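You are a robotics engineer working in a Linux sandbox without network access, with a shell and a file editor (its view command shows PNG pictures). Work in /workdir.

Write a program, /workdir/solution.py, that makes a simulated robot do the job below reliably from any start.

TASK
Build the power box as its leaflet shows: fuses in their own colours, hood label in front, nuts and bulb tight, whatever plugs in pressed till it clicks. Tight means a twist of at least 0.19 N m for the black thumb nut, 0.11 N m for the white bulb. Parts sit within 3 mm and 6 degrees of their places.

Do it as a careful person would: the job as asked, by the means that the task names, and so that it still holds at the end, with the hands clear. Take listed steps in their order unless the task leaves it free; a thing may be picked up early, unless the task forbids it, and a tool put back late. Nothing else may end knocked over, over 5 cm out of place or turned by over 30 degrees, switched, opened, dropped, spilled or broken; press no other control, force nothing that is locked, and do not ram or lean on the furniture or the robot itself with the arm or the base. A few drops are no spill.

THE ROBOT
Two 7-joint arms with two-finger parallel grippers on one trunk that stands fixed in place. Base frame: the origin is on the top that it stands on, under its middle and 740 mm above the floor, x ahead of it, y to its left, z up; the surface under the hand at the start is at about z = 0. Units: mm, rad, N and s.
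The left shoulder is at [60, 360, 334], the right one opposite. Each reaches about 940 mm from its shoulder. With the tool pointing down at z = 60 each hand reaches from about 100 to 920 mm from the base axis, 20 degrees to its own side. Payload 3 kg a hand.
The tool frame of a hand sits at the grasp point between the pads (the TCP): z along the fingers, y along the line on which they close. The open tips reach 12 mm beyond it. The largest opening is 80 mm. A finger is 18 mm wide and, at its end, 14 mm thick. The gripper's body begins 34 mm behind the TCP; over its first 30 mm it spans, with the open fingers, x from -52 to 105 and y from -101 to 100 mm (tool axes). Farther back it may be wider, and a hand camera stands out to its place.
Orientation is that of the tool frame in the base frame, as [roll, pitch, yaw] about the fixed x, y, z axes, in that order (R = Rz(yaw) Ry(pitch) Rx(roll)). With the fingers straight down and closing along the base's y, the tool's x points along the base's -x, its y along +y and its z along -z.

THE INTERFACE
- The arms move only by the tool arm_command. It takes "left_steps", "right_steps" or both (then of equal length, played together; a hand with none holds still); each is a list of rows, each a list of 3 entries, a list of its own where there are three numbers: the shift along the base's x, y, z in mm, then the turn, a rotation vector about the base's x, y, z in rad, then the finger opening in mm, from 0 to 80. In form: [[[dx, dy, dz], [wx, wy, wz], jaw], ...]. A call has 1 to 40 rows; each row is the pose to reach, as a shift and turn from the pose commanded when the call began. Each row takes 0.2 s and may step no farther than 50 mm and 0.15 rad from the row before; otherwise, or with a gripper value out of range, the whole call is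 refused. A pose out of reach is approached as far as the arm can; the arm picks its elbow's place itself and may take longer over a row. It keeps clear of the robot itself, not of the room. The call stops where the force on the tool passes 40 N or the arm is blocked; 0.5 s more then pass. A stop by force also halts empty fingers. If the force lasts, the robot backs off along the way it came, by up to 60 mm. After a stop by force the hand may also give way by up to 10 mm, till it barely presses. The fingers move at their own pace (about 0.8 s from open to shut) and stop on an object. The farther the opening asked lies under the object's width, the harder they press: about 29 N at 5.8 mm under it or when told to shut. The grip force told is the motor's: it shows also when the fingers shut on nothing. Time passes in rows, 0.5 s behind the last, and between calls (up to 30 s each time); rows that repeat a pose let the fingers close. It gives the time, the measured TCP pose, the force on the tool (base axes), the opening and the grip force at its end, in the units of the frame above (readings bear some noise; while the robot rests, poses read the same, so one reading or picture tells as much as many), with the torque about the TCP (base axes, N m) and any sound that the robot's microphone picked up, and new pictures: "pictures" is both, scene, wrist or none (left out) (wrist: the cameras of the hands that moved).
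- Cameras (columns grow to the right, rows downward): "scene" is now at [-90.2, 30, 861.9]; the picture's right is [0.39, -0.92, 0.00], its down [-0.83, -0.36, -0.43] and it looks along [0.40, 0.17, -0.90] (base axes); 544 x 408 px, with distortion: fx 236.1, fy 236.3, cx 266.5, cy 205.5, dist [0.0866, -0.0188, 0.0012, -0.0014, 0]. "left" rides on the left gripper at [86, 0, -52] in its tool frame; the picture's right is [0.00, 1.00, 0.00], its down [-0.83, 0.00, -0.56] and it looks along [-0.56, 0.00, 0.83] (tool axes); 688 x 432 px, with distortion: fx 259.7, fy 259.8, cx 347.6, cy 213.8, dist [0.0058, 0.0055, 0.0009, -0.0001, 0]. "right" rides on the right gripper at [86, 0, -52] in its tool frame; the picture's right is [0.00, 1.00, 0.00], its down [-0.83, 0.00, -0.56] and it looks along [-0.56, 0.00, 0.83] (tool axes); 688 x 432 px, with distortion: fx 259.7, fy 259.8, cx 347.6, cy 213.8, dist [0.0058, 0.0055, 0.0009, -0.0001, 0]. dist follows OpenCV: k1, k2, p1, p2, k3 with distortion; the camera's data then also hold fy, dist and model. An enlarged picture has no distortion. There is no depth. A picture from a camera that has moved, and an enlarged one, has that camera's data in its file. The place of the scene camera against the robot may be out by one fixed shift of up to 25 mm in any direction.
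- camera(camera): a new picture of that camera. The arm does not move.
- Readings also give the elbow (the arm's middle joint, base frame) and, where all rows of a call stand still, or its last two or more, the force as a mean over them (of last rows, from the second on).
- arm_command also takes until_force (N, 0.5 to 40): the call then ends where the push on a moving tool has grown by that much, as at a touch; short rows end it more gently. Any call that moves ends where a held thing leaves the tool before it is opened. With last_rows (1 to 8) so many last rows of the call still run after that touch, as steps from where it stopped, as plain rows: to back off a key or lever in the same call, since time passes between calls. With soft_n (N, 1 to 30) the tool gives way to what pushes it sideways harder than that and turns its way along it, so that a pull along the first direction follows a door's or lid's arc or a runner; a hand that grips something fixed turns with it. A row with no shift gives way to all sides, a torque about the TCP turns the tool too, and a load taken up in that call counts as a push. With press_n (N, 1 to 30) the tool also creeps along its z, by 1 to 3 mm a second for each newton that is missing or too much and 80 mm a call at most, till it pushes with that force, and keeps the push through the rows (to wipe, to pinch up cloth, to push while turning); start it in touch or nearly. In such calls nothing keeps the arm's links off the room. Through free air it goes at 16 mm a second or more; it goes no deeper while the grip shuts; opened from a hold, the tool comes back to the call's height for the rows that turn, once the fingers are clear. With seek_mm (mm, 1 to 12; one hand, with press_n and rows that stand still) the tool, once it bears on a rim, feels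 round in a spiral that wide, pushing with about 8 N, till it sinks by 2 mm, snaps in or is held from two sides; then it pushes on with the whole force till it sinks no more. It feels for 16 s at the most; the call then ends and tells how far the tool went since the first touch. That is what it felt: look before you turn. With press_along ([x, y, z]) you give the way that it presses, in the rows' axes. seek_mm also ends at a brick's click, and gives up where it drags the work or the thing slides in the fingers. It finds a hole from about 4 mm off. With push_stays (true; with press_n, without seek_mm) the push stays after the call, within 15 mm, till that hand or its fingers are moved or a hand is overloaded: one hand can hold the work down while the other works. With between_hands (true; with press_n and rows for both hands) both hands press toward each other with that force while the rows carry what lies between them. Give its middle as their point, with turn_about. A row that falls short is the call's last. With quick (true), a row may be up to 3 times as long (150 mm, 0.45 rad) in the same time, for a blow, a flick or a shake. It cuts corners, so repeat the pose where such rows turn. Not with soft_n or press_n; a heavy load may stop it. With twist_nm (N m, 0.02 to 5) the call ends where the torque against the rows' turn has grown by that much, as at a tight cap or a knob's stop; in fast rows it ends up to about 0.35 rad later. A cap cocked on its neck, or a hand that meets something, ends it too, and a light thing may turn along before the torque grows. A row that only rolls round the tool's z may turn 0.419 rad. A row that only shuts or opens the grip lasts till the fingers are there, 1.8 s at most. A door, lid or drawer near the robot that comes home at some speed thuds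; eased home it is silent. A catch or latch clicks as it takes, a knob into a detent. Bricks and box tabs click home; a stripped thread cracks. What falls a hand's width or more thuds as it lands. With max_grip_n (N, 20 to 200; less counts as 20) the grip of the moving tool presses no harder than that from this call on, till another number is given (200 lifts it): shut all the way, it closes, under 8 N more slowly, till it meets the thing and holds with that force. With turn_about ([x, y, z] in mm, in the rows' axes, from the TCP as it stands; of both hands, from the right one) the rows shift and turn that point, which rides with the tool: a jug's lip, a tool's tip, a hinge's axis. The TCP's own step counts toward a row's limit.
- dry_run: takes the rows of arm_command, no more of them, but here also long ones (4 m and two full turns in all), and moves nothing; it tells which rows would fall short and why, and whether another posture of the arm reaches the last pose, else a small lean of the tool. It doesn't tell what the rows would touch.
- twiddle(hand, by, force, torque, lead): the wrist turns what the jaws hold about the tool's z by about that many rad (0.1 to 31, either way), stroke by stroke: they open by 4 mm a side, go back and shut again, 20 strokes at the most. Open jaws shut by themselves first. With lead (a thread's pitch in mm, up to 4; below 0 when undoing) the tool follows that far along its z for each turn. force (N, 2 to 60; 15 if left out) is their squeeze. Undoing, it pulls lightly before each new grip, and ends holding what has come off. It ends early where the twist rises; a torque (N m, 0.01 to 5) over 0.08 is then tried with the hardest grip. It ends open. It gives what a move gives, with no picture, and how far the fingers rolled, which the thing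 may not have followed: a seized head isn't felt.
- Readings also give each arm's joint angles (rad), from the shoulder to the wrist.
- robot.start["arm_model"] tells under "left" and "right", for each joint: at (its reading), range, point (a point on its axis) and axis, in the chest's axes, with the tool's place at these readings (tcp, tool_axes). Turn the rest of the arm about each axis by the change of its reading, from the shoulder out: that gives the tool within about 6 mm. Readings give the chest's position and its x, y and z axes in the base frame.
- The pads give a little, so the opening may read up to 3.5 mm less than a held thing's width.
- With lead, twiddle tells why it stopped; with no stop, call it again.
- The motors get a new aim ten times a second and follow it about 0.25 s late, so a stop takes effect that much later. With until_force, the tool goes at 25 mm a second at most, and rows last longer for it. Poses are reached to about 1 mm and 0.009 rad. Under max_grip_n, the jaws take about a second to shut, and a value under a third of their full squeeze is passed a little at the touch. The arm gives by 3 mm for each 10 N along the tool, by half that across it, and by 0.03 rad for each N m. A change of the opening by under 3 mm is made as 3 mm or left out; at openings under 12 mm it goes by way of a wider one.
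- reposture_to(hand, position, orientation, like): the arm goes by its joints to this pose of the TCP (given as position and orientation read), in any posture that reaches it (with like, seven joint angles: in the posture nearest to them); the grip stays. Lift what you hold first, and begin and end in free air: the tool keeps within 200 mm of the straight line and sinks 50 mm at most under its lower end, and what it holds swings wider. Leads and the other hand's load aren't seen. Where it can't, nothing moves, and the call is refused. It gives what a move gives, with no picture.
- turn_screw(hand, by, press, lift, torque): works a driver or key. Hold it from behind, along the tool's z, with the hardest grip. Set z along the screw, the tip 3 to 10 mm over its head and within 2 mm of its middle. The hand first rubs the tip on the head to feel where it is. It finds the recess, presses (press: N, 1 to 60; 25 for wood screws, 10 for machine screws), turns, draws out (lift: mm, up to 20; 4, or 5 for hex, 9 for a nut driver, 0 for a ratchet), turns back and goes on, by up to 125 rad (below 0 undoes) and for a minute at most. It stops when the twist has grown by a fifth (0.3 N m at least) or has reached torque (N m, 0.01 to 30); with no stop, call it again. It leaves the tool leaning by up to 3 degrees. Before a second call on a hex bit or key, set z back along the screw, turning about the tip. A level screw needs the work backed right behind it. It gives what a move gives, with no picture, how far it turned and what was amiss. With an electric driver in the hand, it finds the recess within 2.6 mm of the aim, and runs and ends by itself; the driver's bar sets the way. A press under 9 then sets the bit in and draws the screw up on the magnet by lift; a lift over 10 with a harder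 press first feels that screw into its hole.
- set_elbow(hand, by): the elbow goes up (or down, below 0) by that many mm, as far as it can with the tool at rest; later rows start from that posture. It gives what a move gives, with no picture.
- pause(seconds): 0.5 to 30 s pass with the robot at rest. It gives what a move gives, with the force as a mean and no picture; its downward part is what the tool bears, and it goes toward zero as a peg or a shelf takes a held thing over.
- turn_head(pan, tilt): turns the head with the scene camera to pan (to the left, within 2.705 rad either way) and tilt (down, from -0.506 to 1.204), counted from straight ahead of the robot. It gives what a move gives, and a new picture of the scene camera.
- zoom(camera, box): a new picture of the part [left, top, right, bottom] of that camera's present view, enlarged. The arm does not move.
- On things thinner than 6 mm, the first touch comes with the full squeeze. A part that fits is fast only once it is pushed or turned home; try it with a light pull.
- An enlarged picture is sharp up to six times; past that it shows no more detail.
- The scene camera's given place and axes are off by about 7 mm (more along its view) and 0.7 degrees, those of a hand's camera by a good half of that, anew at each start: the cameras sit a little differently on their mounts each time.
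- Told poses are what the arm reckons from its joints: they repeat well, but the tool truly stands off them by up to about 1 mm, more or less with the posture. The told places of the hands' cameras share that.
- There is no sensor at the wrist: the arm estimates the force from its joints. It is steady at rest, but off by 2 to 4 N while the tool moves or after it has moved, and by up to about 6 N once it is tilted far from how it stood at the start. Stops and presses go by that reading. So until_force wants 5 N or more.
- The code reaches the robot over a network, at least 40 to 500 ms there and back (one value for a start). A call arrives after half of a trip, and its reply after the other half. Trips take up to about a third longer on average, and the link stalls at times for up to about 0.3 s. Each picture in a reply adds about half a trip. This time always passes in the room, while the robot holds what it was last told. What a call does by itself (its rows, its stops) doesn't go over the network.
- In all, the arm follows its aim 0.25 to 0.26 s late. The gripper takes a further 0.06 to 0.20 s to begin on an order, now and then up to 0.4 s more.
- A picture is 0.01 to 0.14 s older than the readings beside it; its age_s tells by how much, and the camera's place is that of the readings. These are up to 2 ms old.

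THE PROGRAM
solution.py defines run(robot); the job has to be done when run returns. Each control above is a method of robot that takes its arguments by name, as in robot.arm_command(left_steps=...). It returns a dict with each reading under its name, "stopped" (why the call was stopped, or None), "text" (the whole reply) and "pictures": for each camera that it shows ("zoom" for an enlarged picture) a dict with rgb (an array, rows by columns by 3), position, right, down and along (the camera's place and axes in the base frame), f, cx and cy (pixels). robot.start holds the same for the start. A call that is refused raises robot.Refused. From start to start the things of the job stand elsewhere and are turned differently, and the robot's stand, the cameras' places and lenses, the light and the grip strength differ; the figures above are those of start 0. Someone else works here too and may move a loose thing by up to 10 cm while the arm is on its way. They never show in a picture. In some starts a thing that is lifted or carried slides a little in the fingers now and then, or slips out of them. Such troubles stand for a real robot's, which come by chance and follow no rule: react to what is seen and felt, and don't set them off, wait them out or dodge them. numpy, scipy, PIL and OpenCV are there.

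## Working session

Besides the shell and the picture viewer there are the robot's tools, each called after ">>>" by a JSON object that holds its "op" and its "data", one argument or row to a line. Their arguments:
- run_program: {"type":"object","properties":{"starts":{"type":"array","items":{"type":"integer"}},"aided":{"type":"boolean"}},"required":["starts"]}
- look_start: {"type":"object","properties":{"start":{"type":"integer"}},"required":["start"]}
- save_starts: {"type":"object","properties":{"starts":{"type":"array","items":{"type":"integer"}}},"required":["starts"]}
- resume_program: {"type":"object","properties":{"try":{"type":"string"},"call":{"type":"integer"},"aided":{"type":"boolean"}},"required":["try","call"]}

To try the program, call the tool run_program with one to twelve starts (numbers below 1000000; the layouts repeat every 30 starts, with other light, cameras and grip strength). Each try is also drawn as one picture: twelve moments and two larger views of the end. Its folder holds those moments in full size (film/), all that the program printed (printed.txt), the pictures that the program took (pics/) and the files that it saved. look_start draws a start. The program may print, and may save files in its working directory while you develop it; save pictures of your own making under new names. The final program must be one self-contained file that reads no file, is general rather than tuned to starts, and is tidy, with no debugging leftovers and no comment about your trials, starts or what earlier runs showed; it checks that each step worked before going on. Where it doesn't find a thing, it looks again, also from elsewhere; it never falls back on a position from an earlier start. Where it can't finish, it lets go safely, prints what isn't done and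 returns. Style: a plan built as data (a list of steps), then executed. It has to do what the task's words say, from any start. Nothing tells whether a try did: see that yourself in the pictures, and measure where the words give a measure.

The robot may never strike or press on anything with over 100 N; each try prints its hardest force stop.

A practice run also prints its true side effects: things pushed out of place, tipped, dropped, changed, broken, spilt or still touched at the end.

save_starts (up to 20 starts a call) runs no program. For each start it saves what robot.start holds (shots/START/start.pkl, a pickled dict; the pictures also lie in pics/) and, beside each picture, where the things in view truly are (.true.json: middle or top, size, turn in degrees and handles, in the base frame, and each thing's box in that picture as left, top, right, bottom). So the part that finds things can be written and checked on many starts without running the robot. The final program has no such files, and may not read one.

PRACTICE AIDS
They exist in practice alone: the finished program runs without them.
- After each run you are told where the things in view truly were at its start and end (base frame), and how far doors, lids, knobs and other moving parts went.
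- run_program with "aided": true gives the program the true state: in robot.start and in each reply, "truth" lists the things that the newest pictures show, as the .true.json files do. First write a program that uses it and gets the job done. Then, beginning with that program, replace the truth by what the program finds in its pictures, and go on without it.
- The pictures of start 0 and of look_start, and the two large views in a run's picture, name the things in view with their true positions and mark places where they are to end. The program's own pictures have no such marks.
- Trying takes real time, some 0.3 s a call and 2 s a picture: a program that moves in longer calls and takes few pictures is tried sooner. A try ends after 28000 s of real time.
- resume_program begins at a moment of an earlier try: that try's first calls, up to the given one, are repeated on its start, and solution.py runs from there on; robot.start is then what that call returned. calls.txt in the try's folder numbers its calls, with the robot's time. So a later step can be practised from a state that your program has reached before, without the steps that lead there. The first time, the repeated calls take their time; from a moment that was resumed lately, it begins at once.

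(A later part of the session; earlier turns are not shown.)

```bash
cd /workdir && cat src/10_geometry.py src/20_view.py
```

```text
import itertools
from dataclasses import dataclass, field
from functools import cached_property

import cv2
import numpy as np
from scipy import ndimage
from scipy.spatial.transform import Rotation

# ---------------------------------------------------------------------------
# Frames
# ---------------------------------------------------------------------------

X, Y, Z = np.eye(3)


def unit(v):
    v = np.asarray(v, float)
    return v / np.maximum(np.linalg.norm(v, axis=-1, keepdims=True), 1e-12)


def turn(vector):
    """Rotation matrix of a rotation vector."""
    return cv2.Rodrigues(np.asarray(vector, float))[0]


def turn_vector(matrix):
    return Rotation.from_matrix(matrix).as_rotvec()


def about(axis, degrees):
    return turn(unit(axis) * np.radians(degrees))


def angle_between(a, b):
    return np.degrees(np.arccos(np.clip(unit(a) @ unit(b), -1, 1)))


class Frame:
    """A place and an orientation; `a @ b` chains frames, `a(points)` maps points."""

    def __init__(self, p=(0, 0, 0), R=np.eye(3)):
        self.p, self.R = np.array(p, float), np.array(R, float)

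    def __matmul__(self, other):
        return Frame(self(other.p), self.R @ other.R)

    def __call__(self, points):
        return np.asarray(points, float) @ self.R.T + self.p

    @property
    def inv(self):
        return Frame(-self.R.T @ self.p, self.R.T)

    @property
    def yaw(self):
        return np.degrees(np.arctan2(self.R[1, 0], self.R[0, 0]))

    def shifted(self, by):
        return Frame(self.p + by, self.R)

    def raised(self, by):
        return self.shifted(by * Z)

    def nudged(self, step):
        """Shifted by step[:3] and turned about its own origin by step[3:], in the outer axes."""
        return Frame(self.p + step[:3], turn(step[3:]) @ self.R)

    def step_to(self, other):
        return np.r_[other.p - self.p, turn_vector(other.R @ self.R.T)]

    def __repr__(self):
        return f"{np.round(self.p, 1)} {np.round(Rotation.from_matrix(self.R).as_euler('ZYX', degrees=True), 1)}"


def flat(x, y, z=0.0, yaw=0.0):
    return Frame((x, y, z), about(Z, yaw))


def placed(points, places, axes):
    """The same points in each of many frames."""
    return points @ axes.transpose(0, 2, 1) + places[:, None]


def stacked(frames):
    return np.array([f.p for f in frames]).reshape(-1, 3), np.array([f.R for f in frames]).reshape(-1, 3, 3)


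# ---------------------------------------------------------------------------
# Shapes: convex solids whose edges can be matched to pictures
# ---------------------------------------------------------------------------

class Solid:
    """A convex body lofted through rings of points. A `mark` is only the outline of its last ring."""

    def __init__(self, rings, colour, mark=False, edges=True):
        self.rings, self.colour, self.mark, self.edges = np.array(rings, float), colour, mark, edges

    def at(self, frame):
        return Solid(frame(self.rings), self.colour, self.mark, self.edges)

    def faces(self):
        """Outward normals of the side faces (ring, segment) and of both caps, and all face planes."""
        r, ahead = self.rings, np.roll(self.rings, -1, 1)
        sides = unit(np.cross(ahead[1:] - r[:-1], r[1:] - ahead[:-1]))
        top = unit(np.cross(r[-1], ahead[-1]).sum(0))
        normals = np.vstack([sides.reshape(-1, 3), -top, top])
        points = np.vstack([r[:-1].reshape(-1, 3), r[0, 0], r[-1, 0]])
        return sides, top, np.c_[normals, (normals * points).sum(1)]

    def surface(self, spacing):
        """Points spread evenly over the faces, with their outward normals."""
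        r = np.concatenate([np.broadcast_to(self.rings[0].mean(0), self.rings[:1].shape), self.rings,
                            np.broadcast_to(self.rings[-1].mean(0), self.rings[:1].shape)])[-2 * self.mark:]
        ahead = np.roll(r, -1, 1)
        a, b, c = (np.concatenate(pair).reshape(-1, 3) for pair in
                   ((r[:-1], r[:-1]), (ahead[:-1], ahead[1:]), (ahead[1:], r[1:])))
        normals = np.cross(b - a, c - a)
        area = np.cumsum(np.linalg.norm(normals, axis=1)) / 2
        k = np.arange(round(area[-1] / spacing ** 2)) + 0.5
        face = np.minimum(np.searchsorted(area, k * spacing ** 2), len(area) - 1)
        u, v = np.sqrt(k * 0.7548777 % 1)[:, None], (k * 0.5698403 % 1)[:, None]
        return a[face] * (1 - u) + b[face] * u * (1 - v) + c[face] * u * v, unit(normals[face])


def ring(x, y, z, wide, deep, corner=0.0):
    """A level rectangle with rounded corners, counter-clockwise."""
    points = []
    for k, (sx, sy) in enumerate(((1, 1), (-1, 1), (-1, -1), (1, -1))):
        for a in (k + np.linspace(0, 1, 5 if corner else 1)) * np.pi / 2:
            points.append((x + sx * (wide / 2 - corner) + corner * np.cos(a),
                           y + sy * (deep / 2 - corner) + corner * np.sin(a), z))
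    return np.array(points)


def block(x, y, wide, deep, low, high, colour, corner=0.0, **how):
    return Solid([ring(x, y, z, wide, deep, corner) for z in (low, high)], colour, **how)


def lathe(x, y, profile, colour, sides=32, **how):
    """A round body from (radius, height) pairs."""
    a = np.arange(sides) * 2 * np.pi / sides
    return Solid([np.c_[x + r * np.cos(a), y + r * np.sin(a), np.full(sides, z)] for r, z in profile], colour, **how)


def slot(x, y, wide, deep, z, colour=None, corner=0.0):
    return block(x, y, wide, deep, z - 1, z, colour, corner, mark=True)


def circle(x, y, radius, z, colour=None):
    return lathe(x, y, [(radius, z - 1), (radius, z)], colour, mark=True)


class Shape:
    """Solids in one frame, with points sampled along all their edges."""

    def __init__(self, solids, spacing=1.5):
        self.solids, self.bodies = solids, []
        ends, normals, owner, count = [], [], [], 0
        for index, solid in enumerate(solids):
            m, n = solid.rings.shape[:2]
            ids = count + np.arange(m * n).reshape(m, n)
            count += m * n
            sides, top, planes = solid.faces()
            if not solid.mark:
                middle = solid.rings.mean((0, 1))
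                self.bodies.append((planes, middle, np.linalg.norm(solid.rings - middle, axis=2).max()))
            if not solid.edges:
                continue
            layers = np.concatenate([np.tile(-top, (1, n, 1)), sides, np.tile(top, (1, n, 1))])
            along = np.stack([ids, np.roll(ids, -1, 1)], -1)
            if solid.mark:
                groups = [(along[-1], np.stack([layers[-1], -layers[-1] * 0], -2))]
            else:
                groups = [(along, np.stack([layers[:-1], layers[1:]], -2)),
                          (np.stack([ids[:-1], ids[1:]], -1), np.stack([sides, np.roll(sides, 1, 1)], -2))]
            for pairs, faces in groups:
                ends.append(pairs.reshape(-1, 2))
                normals.append(faces.reshape(-1, 2, 3))
                owner.append(np.full(len(ends[-1]), index))
        self.corners = np.vstack([s.rings.reshape(-1, 3) for s in solids])
        if not ends:
            return
        ends, normals, owner = np.vstack(ends), np.vstack(normals), np.concatenate(owner)
        span = self.corners[ends[:, 1]] - self.corners[ends[:, 0]]
        length = np.linalg.norm(span, axis=1)
        counts = np.maximum(1, np.round(length / spacing)).astype(int)
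        edge = np.repeat(np.arange(len(ends)), counts)
        self.ends, self.part = ends[edge], (np.concatenate([np.arange(c) for c in counts]) + 0.5) / counts[edge]
        self.points = self.corners[self.ends[:, 0]] + span[edge] * self.part[:, None]
        self.tangents, self.normals, self.owner = unit(span)[edge], normals[edge], owner[edge]
        self.weight = np.minimum(1.0, (length / counts)[edge] / spacing)
        self.sharp = (self.normals[:, 0] * self.normals[:, 1]).sum(1) < 0.8

    def hides(self, eye, points, slack=0.3):
        """Which of the points lie behind or inside this shape, seen from the eye (all in the shape's frame)."""
        hidden = np.zeros(len(points), bool)
        rays = points - eye
        length = np.linalg.norm(rays, axis=1)
        rays = rays / length[:, None]
        for planes, middle, radius in self.bodies:
            to = middle - eye
            near = np.flatnonzero(~hidden & (to @ to - (rays @ to) ** 2 < radius ** 2))
            rate = rays[near] @ planes[:, :3].T
            with np.errstate(divide="ignore", invalid="ignore"):
                t = (planes[:, 3] - slack - planes[:, :3] @ eye) / rate
            enter = np.where(rate < 0, t, 0).max(1, initial=0)
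            leave = np.where(rate >= 0, t, np.inf).min(1, initial=np.inf)
            hidden[near] = enter < np.minimum(leave, length[near])
        return hidden

    def seen_edges(self, eye):
        """Indices of the edge points that show from the eye."""
        facing = np.einsum("nij,nj->ni", self.normals, eye - self.points) > 0
        outline = facing[:, 0] != facing[:, 1]
        index = np.flatnonzero(outline | (self.sharp & facing.any(1)))
        return index[~self.hides(eye, self.points[index])]

    def gap(self, points):
        """Roughly the least distance of the points from this shape; below zero if one lies inside."""
        return min((points @ planes[:, :3].T - planes[:, 3]).max(1).min() for planes, _, _ in self.bodies)

    def skin(self, spacing):
        """Points on all faces and sharp edges, close enough together to feel for obstacles with."""
        cloud = np.vstack([self.corners, *(s.surface(spacing / 2)[0] for s in self.solids if not s.mark)])
        return cloud[np.unique(np.floor(cloud / spacing), axis=0, return_index=True)[1]]


class Lines:
    """Straight edges that always show."""

    def __init__(self, starts, ends, spacing=0.6):
        counts = (np.linalg.norm(ends - starts, axis=1) / spacing).astype(int)
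        self.points = np.vstack([a + np.linspace(0.08, 0.92, n)[:, None] * (b - a) for a, b, n in zip(starts, ends, counts)])
        self.tangents = np.repeat(unit(ends - starts), counts, 0)
        self.weight, self.corners = np.ones(len(self.points)), np.vstack([starts, ends])

    def seen_edges(self, eye):
        return np.arange(len(self.points))


# ---------------------------------------------------------------------------
# Pictures
# ---------------------------------------------------------------------------

FAINT_EDGE = 0.08

# Bounds of log(red / green), log(blue / green) and log(brightness), each against the table's.
COLOURS = {
    "table": ((-0.07, 0.06), (-0.07, 0.06), (-0.5, 0.5)), "wood": ((0.05, 0.26), (-0.45, -0.07), (-0.9, 1)),
    "red": ((0.72, 9), (-0.4, 0.5), (-9, 9)), "orange": ((0.27, 1.0), (-9, -0.2), (-9, 9)),
    "yellow": ((-0.2, 0.28), (-9, -0.45), (-0.8, 9)), "green": ((-9, -0.22), (-0.6, 0.2), (-9, -0.3)),
    "blue": ((-9, -0.25), (0.33, 9), (-9, 9)), "white": ((-0.25, 0.08), (0.07, 0.36), (-0.3, 9)),
    "dark": ((-0.25, 0.12), (0.0, 0.38), (-9, -0.5)), "steel": ((-0.25, 0.08), (0.06, 0.38), (-9, 9))}


class View:
    """One picture with its camera; `correction` is the camera's true frame within the told one."""

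    def __init__(self, picture, correction=Frame()):
        self.rgb = np.ascontiguousarray(picture["rgb"])
        u, _, vt = np.linalg.svd(np.array([picture["right"], picture["down"], picture["along"]], float).T)
        self.told = Frame(picture["position"], u @ vt)
        self.frame = self.told @ correction
        self.focal = np.array([picture["f"], picture.get("fy", picture["f"])], float)
        self.centre = np.array([picture["cx"], picture["cy"]], float)
        self.dist = np.array(picture.get("dist", np.zeros(5)), float)
        self.size = np.array(self.rgb.shape[1::-1])
        self.screens = []

    @cached_property
    def tones(self):
        """Log colours, in which an edge between dark faces counts like one between bright faces."""
        return cv2.GaussianBlur(np.log(self.rgb.astype(np.float32) + 25), (0, 0), 0.8)

    @cached_property
    def grain(self):
        """The direction of the edge at each pixel as (cos, sin) of twice its normal's angle; zero off edges."""
        gx, gy = (cv2.Sobel(self.tones, cv2.CV_32F, *order, ksize=1) for order in ((1, 0), (0, 1)))
        power = (gx * gx + gy * gy).mean(-1)
        pooled = np.maximum(cv2.dilate(power, np.ones((5, 5))), 0) + FAINT_EDGE ** 2
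        return np.dstack([(gx * gx - gy * gy).mean(-1), 2 * (gx * gy).mean(-1)]) / pooled[..., None]

    def depth(self, points):
        return (points - self.frame.p) @ self.frame.R[:, 2]

    def project(self, points):
        v = (np.asarray(points, float) - self.frame.p) @ self.frame.R
        n = np.clip(v[..., :2] / np.maximum(v[..., 2:], 1e-3), -2.2, 2.2)
        if self.dist.any():
            k1, k2, p1, p2, k3 = self.dist
            x, y = n[..., 0], n[..., 1]
            r2 = x * x + y * y
            bulge = np.minimum(r2, 3.0)
            n = n * (1 + bulge * (k1 + bulge * (k2 + bulge * k3)))[..., None] + np.stack(
                [2 * p1 * x * y + p2 * (r2 + 2 * x * x), p1 * (r2 + 2 * y * y) + 2 * p2 * x * y], -1)
        return n * self.focal + self.centre

    def rays(self, pixels):
        n = ((np.asarray(pixels, float) - self.centre) / self.focal).reshape(-1, 1, 2)
        n = cv2.undistortPoints(n, np.eye(3), self.dist).reshape(-1, 2)
        return unit(np.c_[n, np.ones(len(n))] @ self.frame.R.T).reshape(*np.shape(pixels)[:-1], 3)

    def on_level(self, pixels, z):
        """Where the rays through these pixels meet the level plane at height z."""
        rays = self.rays(pixels)
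        return self.frame.p + rays * (z - self.frame.p[2]) / np.minimum(rays[..., 2:], -1e-3)

    def inside(self, pixels, margin=0):
        return ((pixels >= margin) & (pixels <= self.size - 1 - margin)).all(-1)

    def screened(self, points, others=()):
        """Which points are behind the robot's fingers or one of the other (shape, frame) pairs."""
        hidden = np.zeros(len(points), bool)
        for shape, frame in [*self.screens, *others]:
            back = frame.inv
            hidden |= shape.hides(back(self.frame.p), back(points))
        return hidden


def sample(image, pixels):
    pixels = pixels.astype(np.float32)
    return cv2.remap(image, pixels[..., 0], pixels[..., 1], cv2.INTER_LINEAR, borderMode=cv2.BORDER_REPLICATE)


class Edges:
    """The edge points of a shape that show in one view, and how their pixels follow a step of the shape."""

    def __init__(self, shape, frame, view, others=()):
        index = shape.seen_edges(frame.inv(view.frame.p))
        points = frame(shape.points[index])
        keep = view.inside(view.project(points), 3) & (view.depth(points) > 20)
        keep[keep] = ~view.screened(points[keep], others)
        index, self.points, self.view = index[keep], points[keep], view
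        self.arms, self.weight = self.points - frame.p, shape.weight[index]
        self.pixels = view.project(self.points)
        self.along = unit(view.project(self.points + 0.1 * shape.tangents[index] @ frame.R.T) - self.pixels)
        self.across = self.along[:, ::-1] * (1, -1)
        slope = np.stack([((view.project(self.points + 0.1 * e) - self.pixels) * self.across).sum(1) * 10
                          for e in np.eye(3)], 1)
        self.rates = np.c_[slope, np.cross(self.arms, slope)]
        self.scale = view.focal[0] / view.depth(self.points)

    def scores(self, steps, blur):
        """How well the edges run along the picture's after each of these steps, give or take `blur` mm."""
        some = slice(None, None, len(self.points) // 150 + 1)
        grain = cv2.GaussianBlur(self.view.grain, (0, 0), max(1.0, blur * self.scale.mean()))
        moved = self.points[some] + steps[:, None, :3] + np.cross(steps[:, None, 3:], self.arms[some])
        nx, ny = self.across[some].T
        agreement = (sample(grain, self.view.project(moved)) * np.c_[nx * nx - ny * ny, 2 * nx * ny]).sum(-1)
        return agreement @ self.weight[some] * some.step * max(1.0, blur * self.scale.mean())

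    def probe(self, reach):
        """Reads the picture across each edge point, `reach` mm to either side."""
        half = int(np.clip(np.ceil(reach * self.scale.max()), 3, 60))
        line = self.pixels[:, None] + self.across[:, None] * np.arange(-half - 2, half + 3)[:, None]
        tones = sum(sample(self.view.tones, line + self.along[:, None] * s) for s in (-2, 0, 2)) / 3
        rise = np.sqrt(((tones[:, 2:] - tones[:, :-2]) ** 2).mean(-1))
        before, here, after = rise[:, :-2], rise[:, 1:-1], rise[:, 2:]
        self.peaks = np.where((here > before) & (here >= after), here ** 2 / (here ** 2 + FAINT_EDGE ** 2), 0)
        self.places = np.arange(-half, half + 1) + np.clip(
            0.5 * (before - after) / np.minimum(before - 2 * here + after, -1e-6), -1, 1)

    def match(self, step, spread):
        """After this step: the offset in pixels of the likeliest edge for each point, and its weight."""
        width = np.maximum(spread * self.scale, 0.7)[:, None]
        merit = self.peaks * np.exp(-0.5 * ((self.places - (self.rates @ step)[:, None]) / width) ** 2)
        best = np.arange(len(merit)), merit.argmax(1)
        return self.places[best], merit[best] * self.weight


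def doubt(shift, degrees, R=np.eye(3)):
    """Covariance of a pose from its spreads along and about the axes R."""
    sigma = np.r_[np.broadcast_to(shift, 3), np.radians(np.broadcast_to(degrees, 3))]
    root = np.kron(np.eye(2), R) * sigma
    return root @ root.T


@dataclass
class Fit:
    """A fitted pose with its covariance, the share of its edges that were found, and how many show."""
    frame: Frame
    cov: np.ndarray
    support: float = 0.0
    shown: float = 0.0


def fit_edges(pairs, guess, cov, others=()):
    """The pose near `guess` at which the edges of the (shape, view) pairs lie on those in the pictures."""
    def edges_at(frame):
        return [e for e in (Edges(shape, frame, view, others) for shape, view in pairs) if len(e.points) > 3]

    frame, prior, root = guess, np.linalg.inv(cov), np.linalg.cholesky(cov)
    edges = edges_at(frame)
    if not edges:
        return Fit(guess, cov)
    spread = np.sqrt(np.mean(np.concatenate([((e.rates @ root) ** 2).sum(1) / e.scale ** 2 for e in edges])))
    draws, share = np.random.default_rng(0).normal(size=(1500, 6)), 1.0
    while spread * share > 0.8 and edges:
        steps = np.vstack([np.zeros(6), draws @ root.T * share * 1.2])
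        total = steps + guess.step_to(frame)
        merit = sum(e.scores(steps, 0.3 * spread * share) for e in edges) / sum(e.weight.sum() for e in edges)
        frame = frame.nudged(steps[np.argmax(merit - 0.004 * (total @ prior * total).sum(1))])
        edges, share = edges_at(frame), share / 2
    for spread in (0.9, 0.5, 0.25, 0.15):
        edges = edges_at(frame)
        if not edges:
            return Fit(guess, cov)
        rates = np.vstack([e.rates for e in edges])
        trust = np.concatenate([0.1 / (0.4 ** 2 + (0.1 * e.scale) ** 2) for e in edges])
        step = np.zeros(6)
        for e in edges:
            e.probe(3 * spread)
        for _ in range(6):
            offsets, found = np.concatenate([e.match(step, spread) for e in edges], 1)
            information = rates.T @ (rates * (found * trust)[:, None]) + prior
            step = np.linalg.solve(information, rates.T @ (found * trust * offsets) - prior @ guess.step_to(frame))
        support = sum(e.match(step, 0.3)[1].sum() for e in edges)
        frame = frame.nudged(step)
    shown = sum(e.weight.sum() for e in edges)
    return Fit(frame, np.linalg.inv(information), support / shown, shown)
```

```bash
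cd /workdir && cat src/30_kinematics.py src/40_parts.py src/50_search.py
```

```text
# ---------------------------------------------------------------------------
# Arm kinematics
# ---------------------------------------------------------------------------

LINK_RADII = np.array([56, 56, 56, 56, 45, 43, 43, 43, 48])


def cross_matrix(v):
    return np.cross(np.eye(3), v)


class Chain:
    """The joints of one arm; all methods work on many postures at once."""

    def __init__(self, model, chest):
        self.at = np.array(model["at"])
        self.low, self.high = np.array(model["range"]).T
        self.points, self.axes = chest(model["point"]), unit(model["axis"]) @ chest.R.T
        u, _, vt = np.linalg.svd(np.array(model["tool_axes"]).T)
        self.tool = chest @ Frame(model["tcp"], u @ vt)
        self.shoulder, self.hand = self.points[0], np.sign(self.axes[0, 2])

    def forward(self, q):
        """Tool places and axes, and the points and axes of all joints."""
        R, p = np.tile(np.eye(3), (len(q), 1, 1)), np.zeros((len(q), 3))
        points, axes = [], []
        for point, axis, angle in zip(self.points, self.axes, (q - self.at).T):
            points.append(R @ point + p)
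            axes.append(R @ axis)
            K = cross_matrix(axis)
            R = R @ (np.eye(3) + np.sin(angle)[:, None, None] * K + (1 - np.cos(angle))[:, None, None] * (K @ K))
            p = points[-1] - R @ point
        return R @ self.tool.p + p, R @ self.tool.R, np.stack(points, 1), np.stack(axes, 1)

    def pose(self, q):
        (place,), (axes,), _, _ = self.forward(q[None])
        return Frame(place, axes)

    def margin(self, q):
        return np.minimum(q - self.low, self.high - q).min(-1)

    def strain(self, q):
        """How awkward postures are (elbow swung aside, joints near their ends), and the gradient of that."""
        under, over = np.maximum(0, self.low + 0.35 - q), np.maximum(0, q - self.high + 0.35)
        rest = q * (0.03, 0, 0.3, 0, 0.1, 0, 0)
        return (rest * q + 12 * (under ** 2 + over ** 2)).sum(-1), 2 * rest + 24 * (over - under)

    def solve(self, places, axes, q, steps=60, relax=True):
        """Postures for tool poses, starting from q, and whether each one reaches its pose."""
        q = np.array(q, float)
        for step in range(steps + 1):
            if relax and step % 10 == 9:
                mirrored = q * (1, -1, 1, 1, 1, 1, 1) - np.sign(q) * (np.pi, 0, np.pi, 0, 0, 0, 0)
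                q = np.where((self.strain(mirrored)[0] < self.strain(q)[0])[:, None], mirrored, q)
            p, R, points, joint_axes = self.forward(q)
            error = np.c_[(places - p) / 300, Rotation.from_matrix(axes @ R.transpose(0, 2, 1)).as_rotvec()]
            if step == steps:
                return q, np.linalg.norm(error, axis=1) < 0.003
            J = np.concatenate([np.cross(joint_axes, p[:, None] - points) / 300, joint_axes], 2).transpose(0, 2, 1)
            ease = np.clip(np.minimum(q - self.low, self.high - q) / 0.1, 0.02, 1)[:, :, None]
            JT = J.transpose(0, 2, 1) * ease
            inverse = JT @ np.linalg.inv(J @ JT + 3e-4 * np.eye(6))
            drift = -0.12 * self.strain(q)[1][..., None] * (relax and step < steps - 6)
            move = (drift + inverse @ (error[..., None] - J @ drift))[..., 0]
            move *= np.minimum(1, 0.35 / np.maximum(np.abs(move).max(1, keepdims=True), 1e-9))
            q = np.clip(q + move, self.low + 0.01, self.high - 0.01)

    def seeds(self, places, axes, swing):
        """Starting postures that face the places, with the elbow swung aside by `swing` and the wrist turned to suit."""
        q = np.tile([0, 0.1, swing, 2.2, 0.6 * swing, 0.9, 0], (len(places), 1)).astype(float)
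        for joint, goal in ((0, places - self.shoulder), (6, axes[:, :, 0])):
            p, R, _, joint_axes = self.forward(q)
            now = p - self.shoulder if joint == 0 else R[:, :, 0]
            axis = joint_axes[:, joint]
            now = now - axis * (now * axis).sum(1, keepdims=True)
            angle = np.arctan2((np.cross(now, goal) * axis).sum(1), (now * goal).sum(1))
            middle = (self.low[joint] + self.high[joint]) / 2
            q[:, joint] = (angle - middle + np.pi) % (2 * np.pi) + middle - np.pi
        return np.clip(q, self.low + 0.1, self.high - 0.1)

    def balls(self, q):
        """Centres of the balls of LINK_RADII that cover the arm from its elbow to its wrist."""
        _, _, points, axes = self.forward(q)
        elbow, wrist, ahead, aside = points[:, 3], points[:, 4], self.hand * axes[:, 4], self.hand * axes[:, 5]
        return np.stack([points[:, 2], elbow + 55 * axes[:, 3], elbow - 55 * axes[:, 3], wrist - 280 * ahead,
                         *(wrist - back * ahead + out * aside for back, out in ((190, 25), (120, 62), (55, 78), (0, 78))),
                         wrist], 1)


# ---------------------------------------------------------------------------
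# The gripper, in its tool frame
# ---------------------------------------------------------------------------

def slab(x, y, z):
    """A level rectangle between two pairs of bounds."""
    return ring(np.mean(x), np.mean(y), z, np.ptp(x), np.ptp(y))


def loft(*rings):
    return Solid(rings, None, edges=False)


FINGER = Shape([loft(slab((-8.8, 9), (0, 15), -6.4), slab((-8.8, 9), (0, 14.2), 9.5), slab((-7, 7), (0, 13), 11.3)),
                loft(slab((-10.4, 10.4), (15, 24), -21.3), slab((-9, 9), (8, 15.4), -6.4)),
                loft(slab((-11.4, 11.4), (11.5, 26.5), -36), slab((-11.4, 11.4), (11.5, 26), -22))])
PALM = Shape([loft(slab((-32, 32), (-101, 101), -110), slab((-32, 32), (-101, 101), -85),
                   slab((-21, 21), (-101, 101), -60), slab((-14, 14), (-100, 100), -34)),
              loft(slab((-52, -28), (-16, 16), -84), slab((-52, -28), (-16, 16), -46)),
              loft(slab((73, 110), (-16, 16), -87), slab((73, 110), (-16, 16), -47)),
              loft(slab((28, 82), (-12, 12), -100), slab((28, 82), (-12, 12), -70)),
              lathe(0, 0, [(46, -200), (46, -110)], None, 12, edges=False)])
HAND_BALLS = np.array([*((0, y, z, 24) for y in (-78, -39, 0, 39, 78) for z in (-58, -80)), (88, 0, -58, 19),
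                       (60, 0, -85, 17), (-40, 0, -65, 18), *((0, 0, z, 48) for z in (-140, -195, -250)),
                       (0, 25, 0, 12), (0, -25, 0, 12), (0, 36, -28, 12), (0, -36, -28, 12)])
FINGER_SKIN, PALM_SKIN = FINGER.skin(4), PALM.skin(11)
FINGER_EDGES = np.array([
    [(9.0, 9.37, 9.1), (9.11, 9.32, -6.4)], [(8.05, 0.59, 9.77), (8.98, 14.2, 9.36)],
    [(8.98, 14.2, 9.36), (9.14, 14.25, -6.38)], [(9.12, 7.94, -6.42), (-7.87, 7.97, -6.38)],
    [(-7.87, 7.97, -6.38), (-7.94, 0.29, -6.15)], [(9.12, 7.94, -6.42), (10.52, 16.61, -21.57)],
    [(9.14, 15.41, -6.13), (10.41, 24.06, -21.03)], [(11.39, 11.62, -23.57), (10.88, 15.91, -23.32)]])


def finger_frames(opening):
    return [flat(0, opening / 2), flat(0, -opening / 2, yaw=180)]


def finger_lines(opening):
    one = FINGER_EDGES + Y * opening / 2
    return Lines(*np.concatenate([one, one * (1, -1, 1)]).transpose(1, 0, 2))


# ---------------------------------------------------------------------------
# The parts; each frame sits under the middle of the part as it stands when built in
# ---------------------------------------------------------------------------

ROUND = 24


@dataclass(frozen=True)
class Grip:
    """The pads close across `width`, along the bearing `across` of the part.

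    `height` is where they hold it from straight above, `slanted` where they may hold it at a slant, and
    `depths` how far back from those places they may stay."""
    across: float
    width: float
    height: float
    slanted: tuple = ()
    depths: tuple = (0, 4, 8)


@dataclass(eq=False)
class Kind:
    """`symmetry` counts the like poses in a full turn about z; `lying` lists the other ways to rest on a table."""
    name: str
    solids: list
    colour: str
    symmetry: int = 1
    grips: tuple = ()
    lying: tuple = ()

    @cached_property
    def radius(self):
        return np.linalg.norm(np.ptp(np.vstack([s.rings.reshape(-1, 3) for s in self.solids]), axis=0)) / 2

    @cached_property
    def shape(self):
        return Shape(self.solids, np.clip(self.radius / 40, 0.7, 2.5))

    @cached_property
    def middle(self):
        return (self.shape.corners.min(0) + self.shape.corners.max(0)) / 2

    @cached_property
    def skin(self):
        return self.shape.skin(np.clip(self.radius / 8, 5, 12))

    @cached_property
    def spins(self):
        return [flat(0, 0, yaw=360 * k / self.symmetry) for k in range(self.symmetry)]

    @cached_property
    def holds(self):
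        return Holds(self)

    @cached_property
    def paint(self):
        """Points on the coloured faces: their places, normals and indices into COLOURS."""
        spacing, patches = self.radius / 7, []
        for solid in self.solids:
            if solid.colour in COLOURS:
                points, normals = solid.surface(spacing)
                bare = [self.shape.gap((p + 0.4 * n)[None]) > 0 or solid.mark for p, n in zip(points, normals)]
                patches.append(np.c_[points, normals, np.full(len(points), list(COLOURS).index(solid.colour))][bare])
        patches = np.vstack(patches)
        return patches[:, :3], patches[:, 3:6], patches[:, 6].astype(int)

    def plain(self, frame):
        """The like pose of a round part that has its x level and its y rising; any other part's as it is."""
        if self.symmetry != ROUND or abs(frame.R[2, 2]) > 0.9999:
            return frame
        return frame @ flat(0, 0, yaw=np.degrees(np.arctan2(-frame.R[2, 0], frame.R[2, 1])))

    def apart(self, a, b):
        """How far the middle moves, and by how many degrees the part turns, between two poses of it."""
        if self.symmetry == ROUND:
            degrees = angle_between(a.R[:, 2], b.R[:, 2])
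        else:
            degrees = min(np.degrees(np.linalg.norm(a.step_to(b @ spin)[3:])) for spin in self.spins)
        return np.linalg.norm(a(self.middle) - b(self.middle)), degrees

    def alike(self, a, b, mm, degrees=12):
        return np.less(self.apart(a, b), (mm, degrees)).all()

    def lowest(self, frame):
        return frame(self.shape.corners)[:, 2].min()

    def resting(self, x, y, R, level=0.0):
        """The part turned by R, with its middle over (x, y) and its lowest point on the level."""
        return Frame((*((x, y) - (R @ self.middle)[:2]), level - (self.shape.corners @ R[2]).min()), R)


def both(make):
    return [make(side) for side in (-1, 1)]


def fuse(colour):
    return Kind(f"{colour} fuse", [
        block(0, 0, 29, 9, 12, 34, colour, 1), *both(lambda s: block(8.5 * s, 0, 7.8, 1.5, 0, 12, "steel")),
        *both(lambda s: slot(8.5 * s, 0, 4, 2.4, 34, "steel"))], colour, 2,
        (Grip(90, 9, 27, (23,)), Grip(0, 29, 27, (17, 22), (0, 4, 8, 11))), (about(X, 90), about(Y, 90)))


WELLS = [(x, y) for x in (-80, -40, 0) for y in (-26, 26)]
STUDS = (-112, 32)
GLOBE = [(22.5 * np.cos(a), 43.5 + 22.5 * np.sin(a)) for a in np.radians(np.arange(-60, 85, 12))]

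CHASSIS = Kind("chassis", [
    block(0, 0, 288.2, 143.9, 0, 14, "dark", 3), slot(0, 0, 276.5, 132.5, 22, corner=2), slot(0, 0, 268.2, 124.1, 22),
    *both(lambda s: block(136.2 * s, 0, 4, 131, 14, 22, "dark", edges=False)),
    *both(lambda s: block(0, 64.1 * s, 275, 4, 14, 22, "dark", edges=False)),
    block(-40, 0, 120, 94, 14, 32, "dark", 3), *(circle(x, y, 16.6, 32) for x, y in WELLS),
    *(lathe(x, 0, [(6.9, 14), (6.9, 81.5)], "dark") for x in STUDS),
    *(lathe(x, 0, [(3, 81.5), (3, 99), (2.8, 100.5)], "steel") for x in STUDS),
    block(78, -42, 36, 18, 14, 30, "red", 2), block(78, 42, 36, 18, 14, 30, "blue", 2),
    *(slot(78 + x, y, 8.9, 2.5, 30) for x in (-8.5, 8.5) for y in (-42, 42)),
    block(78, 0, 32.1, 32.1, 14, 30, "white", 2), *(slot(78 + x, y, 7.1, 2.5, 30) for x in (-8, 8) for y in (-8, 8)),
    block(119.1, 0, 11.4, 57, 14, 29.8, "dark"), slot(119.1, 0, 2.5, 48.6, 29.8)], "dark")
CELL = Kind("cell", [
    lathe(0, 0, [(16, 0), (16, 65.3), (15.3, 66)], "blue"), circle(0, 0, 13.5, 66, "red"),
    lathe(0, 0, [(6.5, 66), (6.5, 68)], "steel")], "blue", ROUND, (Grip(0, 32, 61, (56, 45, 33), (0, 4)),),
    (about(X, 90), about(X, 180)))
RED_FUSE, BLUE_FUSE = fuse("red"), fuse("blue")
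RELAY = Kind("relay", [
    block(0, 0, 28, 28, 12, 38.5, "yellow", 1),
    *(block(x, y, 6.3, 1.5, 0, 12, "steel") for x in (-8, 8) for y in (-8, 8))], "yellow", 2,
    (Grip(90, 28, 32, (27,)), Grip(0, 28, 32, (27,)), Grip(90, 28, 39)), (about(X, 90), about(Y, 90)))
BOARD = Kind("charger board", [
    block(0, 0, 1.8, 47.5, 0, 58, "green"), block(0, 0, 9.6, 35.6, 36.4, 56.8, "steel")], "green", 2,
    (Grip(0, 9.6, 51, (47,)), Grip(90, 47.5, 51, (45, 35), (0, 4, 8, 11)), Grip(0, 9.6, 56)), (about(Y, 84), about(X, 90)))
PLATE = Kind("contact plate", [
    block(0, 0, 168, 80, 0, 6, "orange", 10), block(0, 0, 59, 13, 6, 18, "dark", 1),
    *both(lambda s: circle(72 * s, 0, 3.5, 6)), *both(lambda s: slot(0, 26 * s, 108, 14, 6))], "orange", 2,
    (Grip(90, 13, 19, (21,), (0, 2)), Grip(0, 59, 19, (21,), (0, 2))))
NUT = Kind("thumb nut", [
    lathe(0, 0, [(12.4, 3.5), (12.4, 15)], "dark"), circle(0, 0, 3.1, 15),
    lathe(0, 0, [(7, 0), (7, 3.5)], "dark", edges=False)], "dark", ROUND, (Grip(0, 25, 14, (9,), (0, 4, 8, 11)),),
    (about(X, 90), about(X, 180)))
HOOD = Kind("hood", [
    block(0, 0, 283.4, 139.6, 0, 105, "orange"), block(0, 0, 69.5, 14, 122.5, 135, "dark", 1),
    *both(lambda s: block(30 * s, 0, 9, 12, 105, 122.5, "dark", edges=False)),
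    lathe(-92, 0, [(14, 105), (14, 124.5)], "white"), circle(-92, 0, 9, 124.5),
    lathe(92, 0, [(13, 105), (13, 121.5)], "dark"), circle(92, 0, 7.5, 121.5)], "orange", 1,
    (Grip(90, 14, 130, (129,), (0, 4)), Grip(0, 69.5, 130, (129,), (0, 4))))
PLUG = Kind("plug", [
    lathe(0, 0, [(4.75, 0), (4.75, 13)], "red"), lathe(0, 0, [(12, 13), (12, 19)], "red"),
    lathe(0, 0, [(7.3, 19), (7.3, 26.5)], "red"),
    lathe(0, 0, [(11.5, 26.5), (12.8, 28), (12.8, 40.3), (11.3, 42)], "red")], "red", ROUND,
    (Grip(0, 25.5, 36, (33, 29)),), (about(X, 91), about(X, 180)))
BULB = Kind("bulb", [
    lathe(0, 0, [(6, 0), (6, 14)], "steel"), lathe(0, 0, [(9, 14), (11, 24)], "white"), lathe(0, 0, GLOBE, "white")],
    "white", ROUND, (Grip(0, 45, 46, (43.5,), (2,)),), (about(X, 68),))
RACK = Kind("rack", [
    block(0, 0, 280, 70, 0, 20, "wood", 3), slot(10, 0, 24, 20, 20), circle(110, 0, 5.1, 20),
    *(slot(x, 0, 26, 2.7, 20) for x in (-110, -50))], "wood")
STAND = Kind("bulb stand", [lathe(0, 0, [(30, 0), (30, 22)], "wood"), circle(0, 0, 7, 22)], "wood", ROUND)
LEAFLET = Kind("leaflet", [
    Solid([slab((0.571 * z, 190 - 0.11 * z), (-211, 211), z) for z in np.linspace(0, 266, 12)], "print", edges=False),
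    slot(0, 0, 306, 422, 0, "white").at(Frame((76, 0, 133), about(Y, -60.3)))], "white")
MOUNTS = Kind("robot's feet", [
    lathe(0, 0, [(53, 0), (53, 48)], "steel", edges=False), block(-20, 0, 156, 62, 0, 102, "steel", edges=False),
    *both(lambda s: block(18, 360 * s, 226, 190, 0, 18, "steel", 40, edges=False)),
    *both(lambda s: block(25, 360 * s, 210, 150, 0, 70, "steel", 50, edges=False))], "steel")
COLUMNS = [*both(lambda s: lathe(60, 360 * s, [(70, 0), (70, 300)], "steel")), block(-20, 0, 80, 50, 100, 400, "steel")]

# The robot's fixed bodies as rods (end, end, radius), with the berth that it gives them.
TRUNK = [((0, 0, 100), (-165, 0, 860), 24), ((-60, 0, 75), (10, 0, 75), 38), ((0, 0, 0), (0, 0, 20), 62),
         *both(lambda s: ((58, 360 * s, 0), (58, 360 * s, 104), 112)),
         *both(lambda s: ((60, 360 * s, 140), (60, 360 * s, 334), 73))]


# ---------------------------------------------------------------------------
# Finding things
# ---------------------------------------------------------------------------

def table_colour(view):
    """The colour of the table in a view of most of it."""
    pixels = view.project(np.mgrid[0:550:10, -400:400:10, 0:1].reshape(3, -1).T)
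    columns, rows = pixels[view.inside(pixels)].astype(int).T
    return np.median(view.rgb[rows, columns], 0)


class Tints:
    """How well each pixel of a view suits each of COLOURS, from -1 to 1; 0 where the fingers are in the way."""

    TAKEN = -0.3

    def __init__(self, view, table):
        self.view = view
        logs = np.log((cv2.GaussianBlur(view.rgb, (3, 3), 0) + np.float32(8)) / np.float32(table + 8))
        features = logs[..., 0] - logs[..., 1], logs[..., 2] - logs[..., 1], logs.max(-1)
        self.maps = np.ones((len(COLOURS), *view.rgb.shape[:2]), np.float16)
        for index, bounds in enumerate(COLOURS.values()):
            self.maps[index] = np.clip(np.minimum.reduce([np.minimum(f - low, high - f) / soft for f, (low, high), soft
                                                          in zip(features, bounds, (0.04, 0.04, 0.12))]), -1, 1)
        self.maps[:, view.rgb.max(-1) == 0] = 0
        for shape, frame in view.screens:
            for solid in shape.solids:
                self.maps[(slice(None), *self.cover(frame(solid.rings), 1.5))] = 0

    def cover(self, rings, margin):
        """Rows and columns of the pixels on a convex body, or up to `margin` mm beside it."""
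        points = rings.reshape(-1, 3)
        hull = cv2.convexHull(np.round(self.view.project(points)).astype(np.int32))
        mask = np.zeros(self.maps.shape[1:], np.uint8)
        cv2.fillConvexPoly(mask, hull, 1)
        cv2.polylines(mask, [hull], True, 1, 1 + int(2 * margin * self.view.focal[0] / max(self.view.depth(points).mean(), 50)))
        x, y, wide, high = cv2.boundingRect(mask)
        rows, columns = np.nonzero(mask[y:y + high, x:x + wide])
        return rows + y, columns + x

    def explain(self, solids, frame):
        """Takes the pixels that these solids account for out of the search for other things."""
        for solid in (s for s in solids if s.colour):
            rows, columns = self.cover(frame(solid.rings), 3 if solid.colour != "print" else 8)
            if solid.colour in COLOURS:
                own = self.maps[list(COLOURS).index(solid.colour), rows, columns] > -0.9
                rows, columns = rows[own], columns[own]
            self.maps[:, rows, columns] = np.where(self.maps[:, rows, columns] == 0, 0, self.TAKEN)

    def at(self, colours, points):
        pixels = self.view.project(points) + 0.5
        inside = self.view.inside(pixels)
        pixels = np.where(inside[..., None], pixels, 0).astype(int)
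        return self.maps[colours, pixels[..., 1], pixels[..., 0]].astype(np.float32) * inside

    def around(self, colour, points, radius):
        """The mean suitability for a colour within about `radius` mm of each point."""
        shrink = max(1.0, radius * self.view.focal[0] / self.view.depth(points).mean() / 2)
        small = cv2.resize(self.maps[list(COLOURS).index(colour)].astype(np.float32), None, fx=1 / shrink, fy=1 / shrink,
                           interpolation=cv2.INTER_AREA)
        pixels = self.view.project(points)
        columns, rows = np.clip(pixels / shrink, 0, np.array(small.shape[::-1]) - 1).astype(int).T
        return cv2.GaussianBlur(small, (0, 0), 1.2)[rows, columns] * self.view.inside(pixels)

    def agreement(self, kind, places, axes):
        """For many poses of a kind: the area that shows in its colours less that which doesn't, and all that shows."""
        points, normals, colours = kind.paint
        points = placed(points, places, axes)
        facing = np.maximum(0, (unit(self.view.frame.p - points) * (normals @ axes.transpose(0, 2, 1))).sum(-1))
        values = self.at(colours, points)
        return (facing * values).sum(1), (facing * (values != 0)).sum(1)


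def table_outline(tints):
    """The table's corners, from where its colour shows."""
    grid = np.mgrid[-150:900:10, -1100:1100:10, 0:1][..., 0].transpose(1, 2, 0)
    shows = np.any([t.at(0, grid) > 0 for t in tints], 0)
    labels, count = ndimage.label(ndimage.binary_dilation(ndimage.binary_opening(shows, iterations=2)))
    sizes = np.bincount(labels[labels > 0])
    return cv2.boxPoints(cv2.minAreaRect(grid[sizes[labels] > 0.08 * sizes.max()][:, :2].astype(np.float32)))


def within(outline, points, margin=0):
    """Which points lie inside a rectangle by at least the margin."""
    sides = outline[[1, 3]] - outline[0]
    along = (points[..., :2] - outline[0]) @ unit(sides).T
    return ((along > margin) & (along < np.linalg.norm(sides, axis=1) - margin)).all(-1)


def settled(kind, frame, shift):
    """The pose that its weight would give a thing seen at about this pose, and the doubt that is left."""
    frame = kind.plain(frame)
    rests = [spin.R @ R[2] for R in (np.eye(3), *kind.lying) for spin in kind.spins]
    up = frame.R @ max(rests, key=lambda v: v @ frame.R[2])
    tilt, middle = angle_between(up, Z), frame(kind.middle)
    R = about(np.cross(up, Z), tilt) @ frame.R
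    level = Frame(middle - R @ kind.middle, R)
    if not kind.lying or (tilt < 12 and abs(kind.lowest(level)) < 3.5):
        return level.raised(-kind.lowest(level)), doubt((shift, shift, 1.2), (0.5, 0.5, 1 + 40 * shift / kind.radius))
    return frame, doubt(shift, 4)


def colour_poses(kind, tints, spots):
    """Poses near the spots at which a kind covers its colours best, best first."""
    key = kind.paint[0][kind.paint[2] == list(COLOURS).index(kind.colour)].mean(0)
    heights = np.arange(5, 125, 7.0) if kind.lying else [key[2]]
    grid = np.vstack([np.c_[spots, np.full(len(spots), z)] for z in heights])
    heat = sum(t.around(kind.colour, grid, kind.radius / 3) + 1 for t in tints) - 0.001 * grid[:, 2]
    seeds = []
    for _ in range(10):
        seeds.append(grid[heat.argmax()])
        heat[np.linalg.norm((grid - seeds[-1]) * (1, 1, 0.5), axis=1) < 0.7 * kind.radius] = -np.inf
    starts = [[about(Z, yaw) @ R for yaw in np.arange(0, 360, 12)] for R in (np.eye(3), *kind.lying)]
    axes = np.tile(np.array(starts), (len(seeds), 1, 1, 1))
    middles = np.broadcast_to(np.repeat(seeds, len(starts), 0)[:, None], axes.shape[:-1])

    def best_of(middles, axes):
        places = middles - axes @ key
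        places[..., 2] *= bool(kind.lying)
        scores, shown = sum(np.array(t.agreement(kind, places.reshape(-1, 3), axes.reshape(-1, 3, 3))) for t in tints)
        low = (axes[..., 2, :] @ kind.skin.T).min(-1) + places[..., 2]
        scores = scores.reshape(low.shape) - shown.reshape(low.shape) * np.maximum(-0.03 * (low + 2), 0.001 * low)
        best = np.arange(len(scores)), scores.argmax(1)
        return middles[best], axes[best], scores[best]

    middles, axes, scores = best_of(middles, axes)
    rng, free = np.random.default_rng(0), (1, 1, 1) if kind.lying else (0, 0, 1)
    for size, keep in zip((1, 1, 0.7, 0.7, 0.5, 0.35, 0.25, 0.15, 0.1, 0.06), (40, 24, 16, 12, 10, 8, 8, 8, 8, 8)):
        top = np.argsort(-scores)[:keep]
        steps = rng.normal(size=(len(top), 50, 6)) * size * rng.random((len(top), 50, 1)) * (np.arange(50) > 0)[:, None]
        turns = Rotation.from_rotvec(steps[..., 3:].reshape(-1, 3) * free * 0.35).as_matrix().reshape(len(top), 50, 3, 3)
        middles, axes, scores = best_of(middles[top, None] + steps[..., :3] * kind.radius / 4, turns @ axes[top, None])
    return [Frame(middles[i] - axes[i] @ key, axes[i]) for i in np.argsort(-scores)]


def likeness(kind, fit, tints):
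    """How much a fitted pose looks like the thing, by edges and by colours; about 1 at best."""
    scores, shown = sum(np.array(t.agreement(kind, *stacked([fit.frame]))) for t in tints)
    return 0.5 * fit.support + 0.5 * scores[0] / max(shown[0], 0.15 * len(kind.paint[0]))


def search(kind, tints, spots, others):
    """The likeliest pose of a kind near the spots, and its likeness."""
    pairs, best, tried = [(kind.shape, t.view) for t in tints], (-1, None), []
    for pose in colour_poses(kind, tints, spots)[:6]:
        if any(kind.alike(pose, other, 0.15 * kind.radius) for other in tried):
            continue
        tried.append(pose)
        guess, cov = settled(kind, pose, 1.5 + kind.radius / 60)
        fit = fit_edges(pairs, guess, cov, others)
        best = max(best, (likeness(kind, fit, tints), fit.frame), key=lambda b: b[0])
    return best
```

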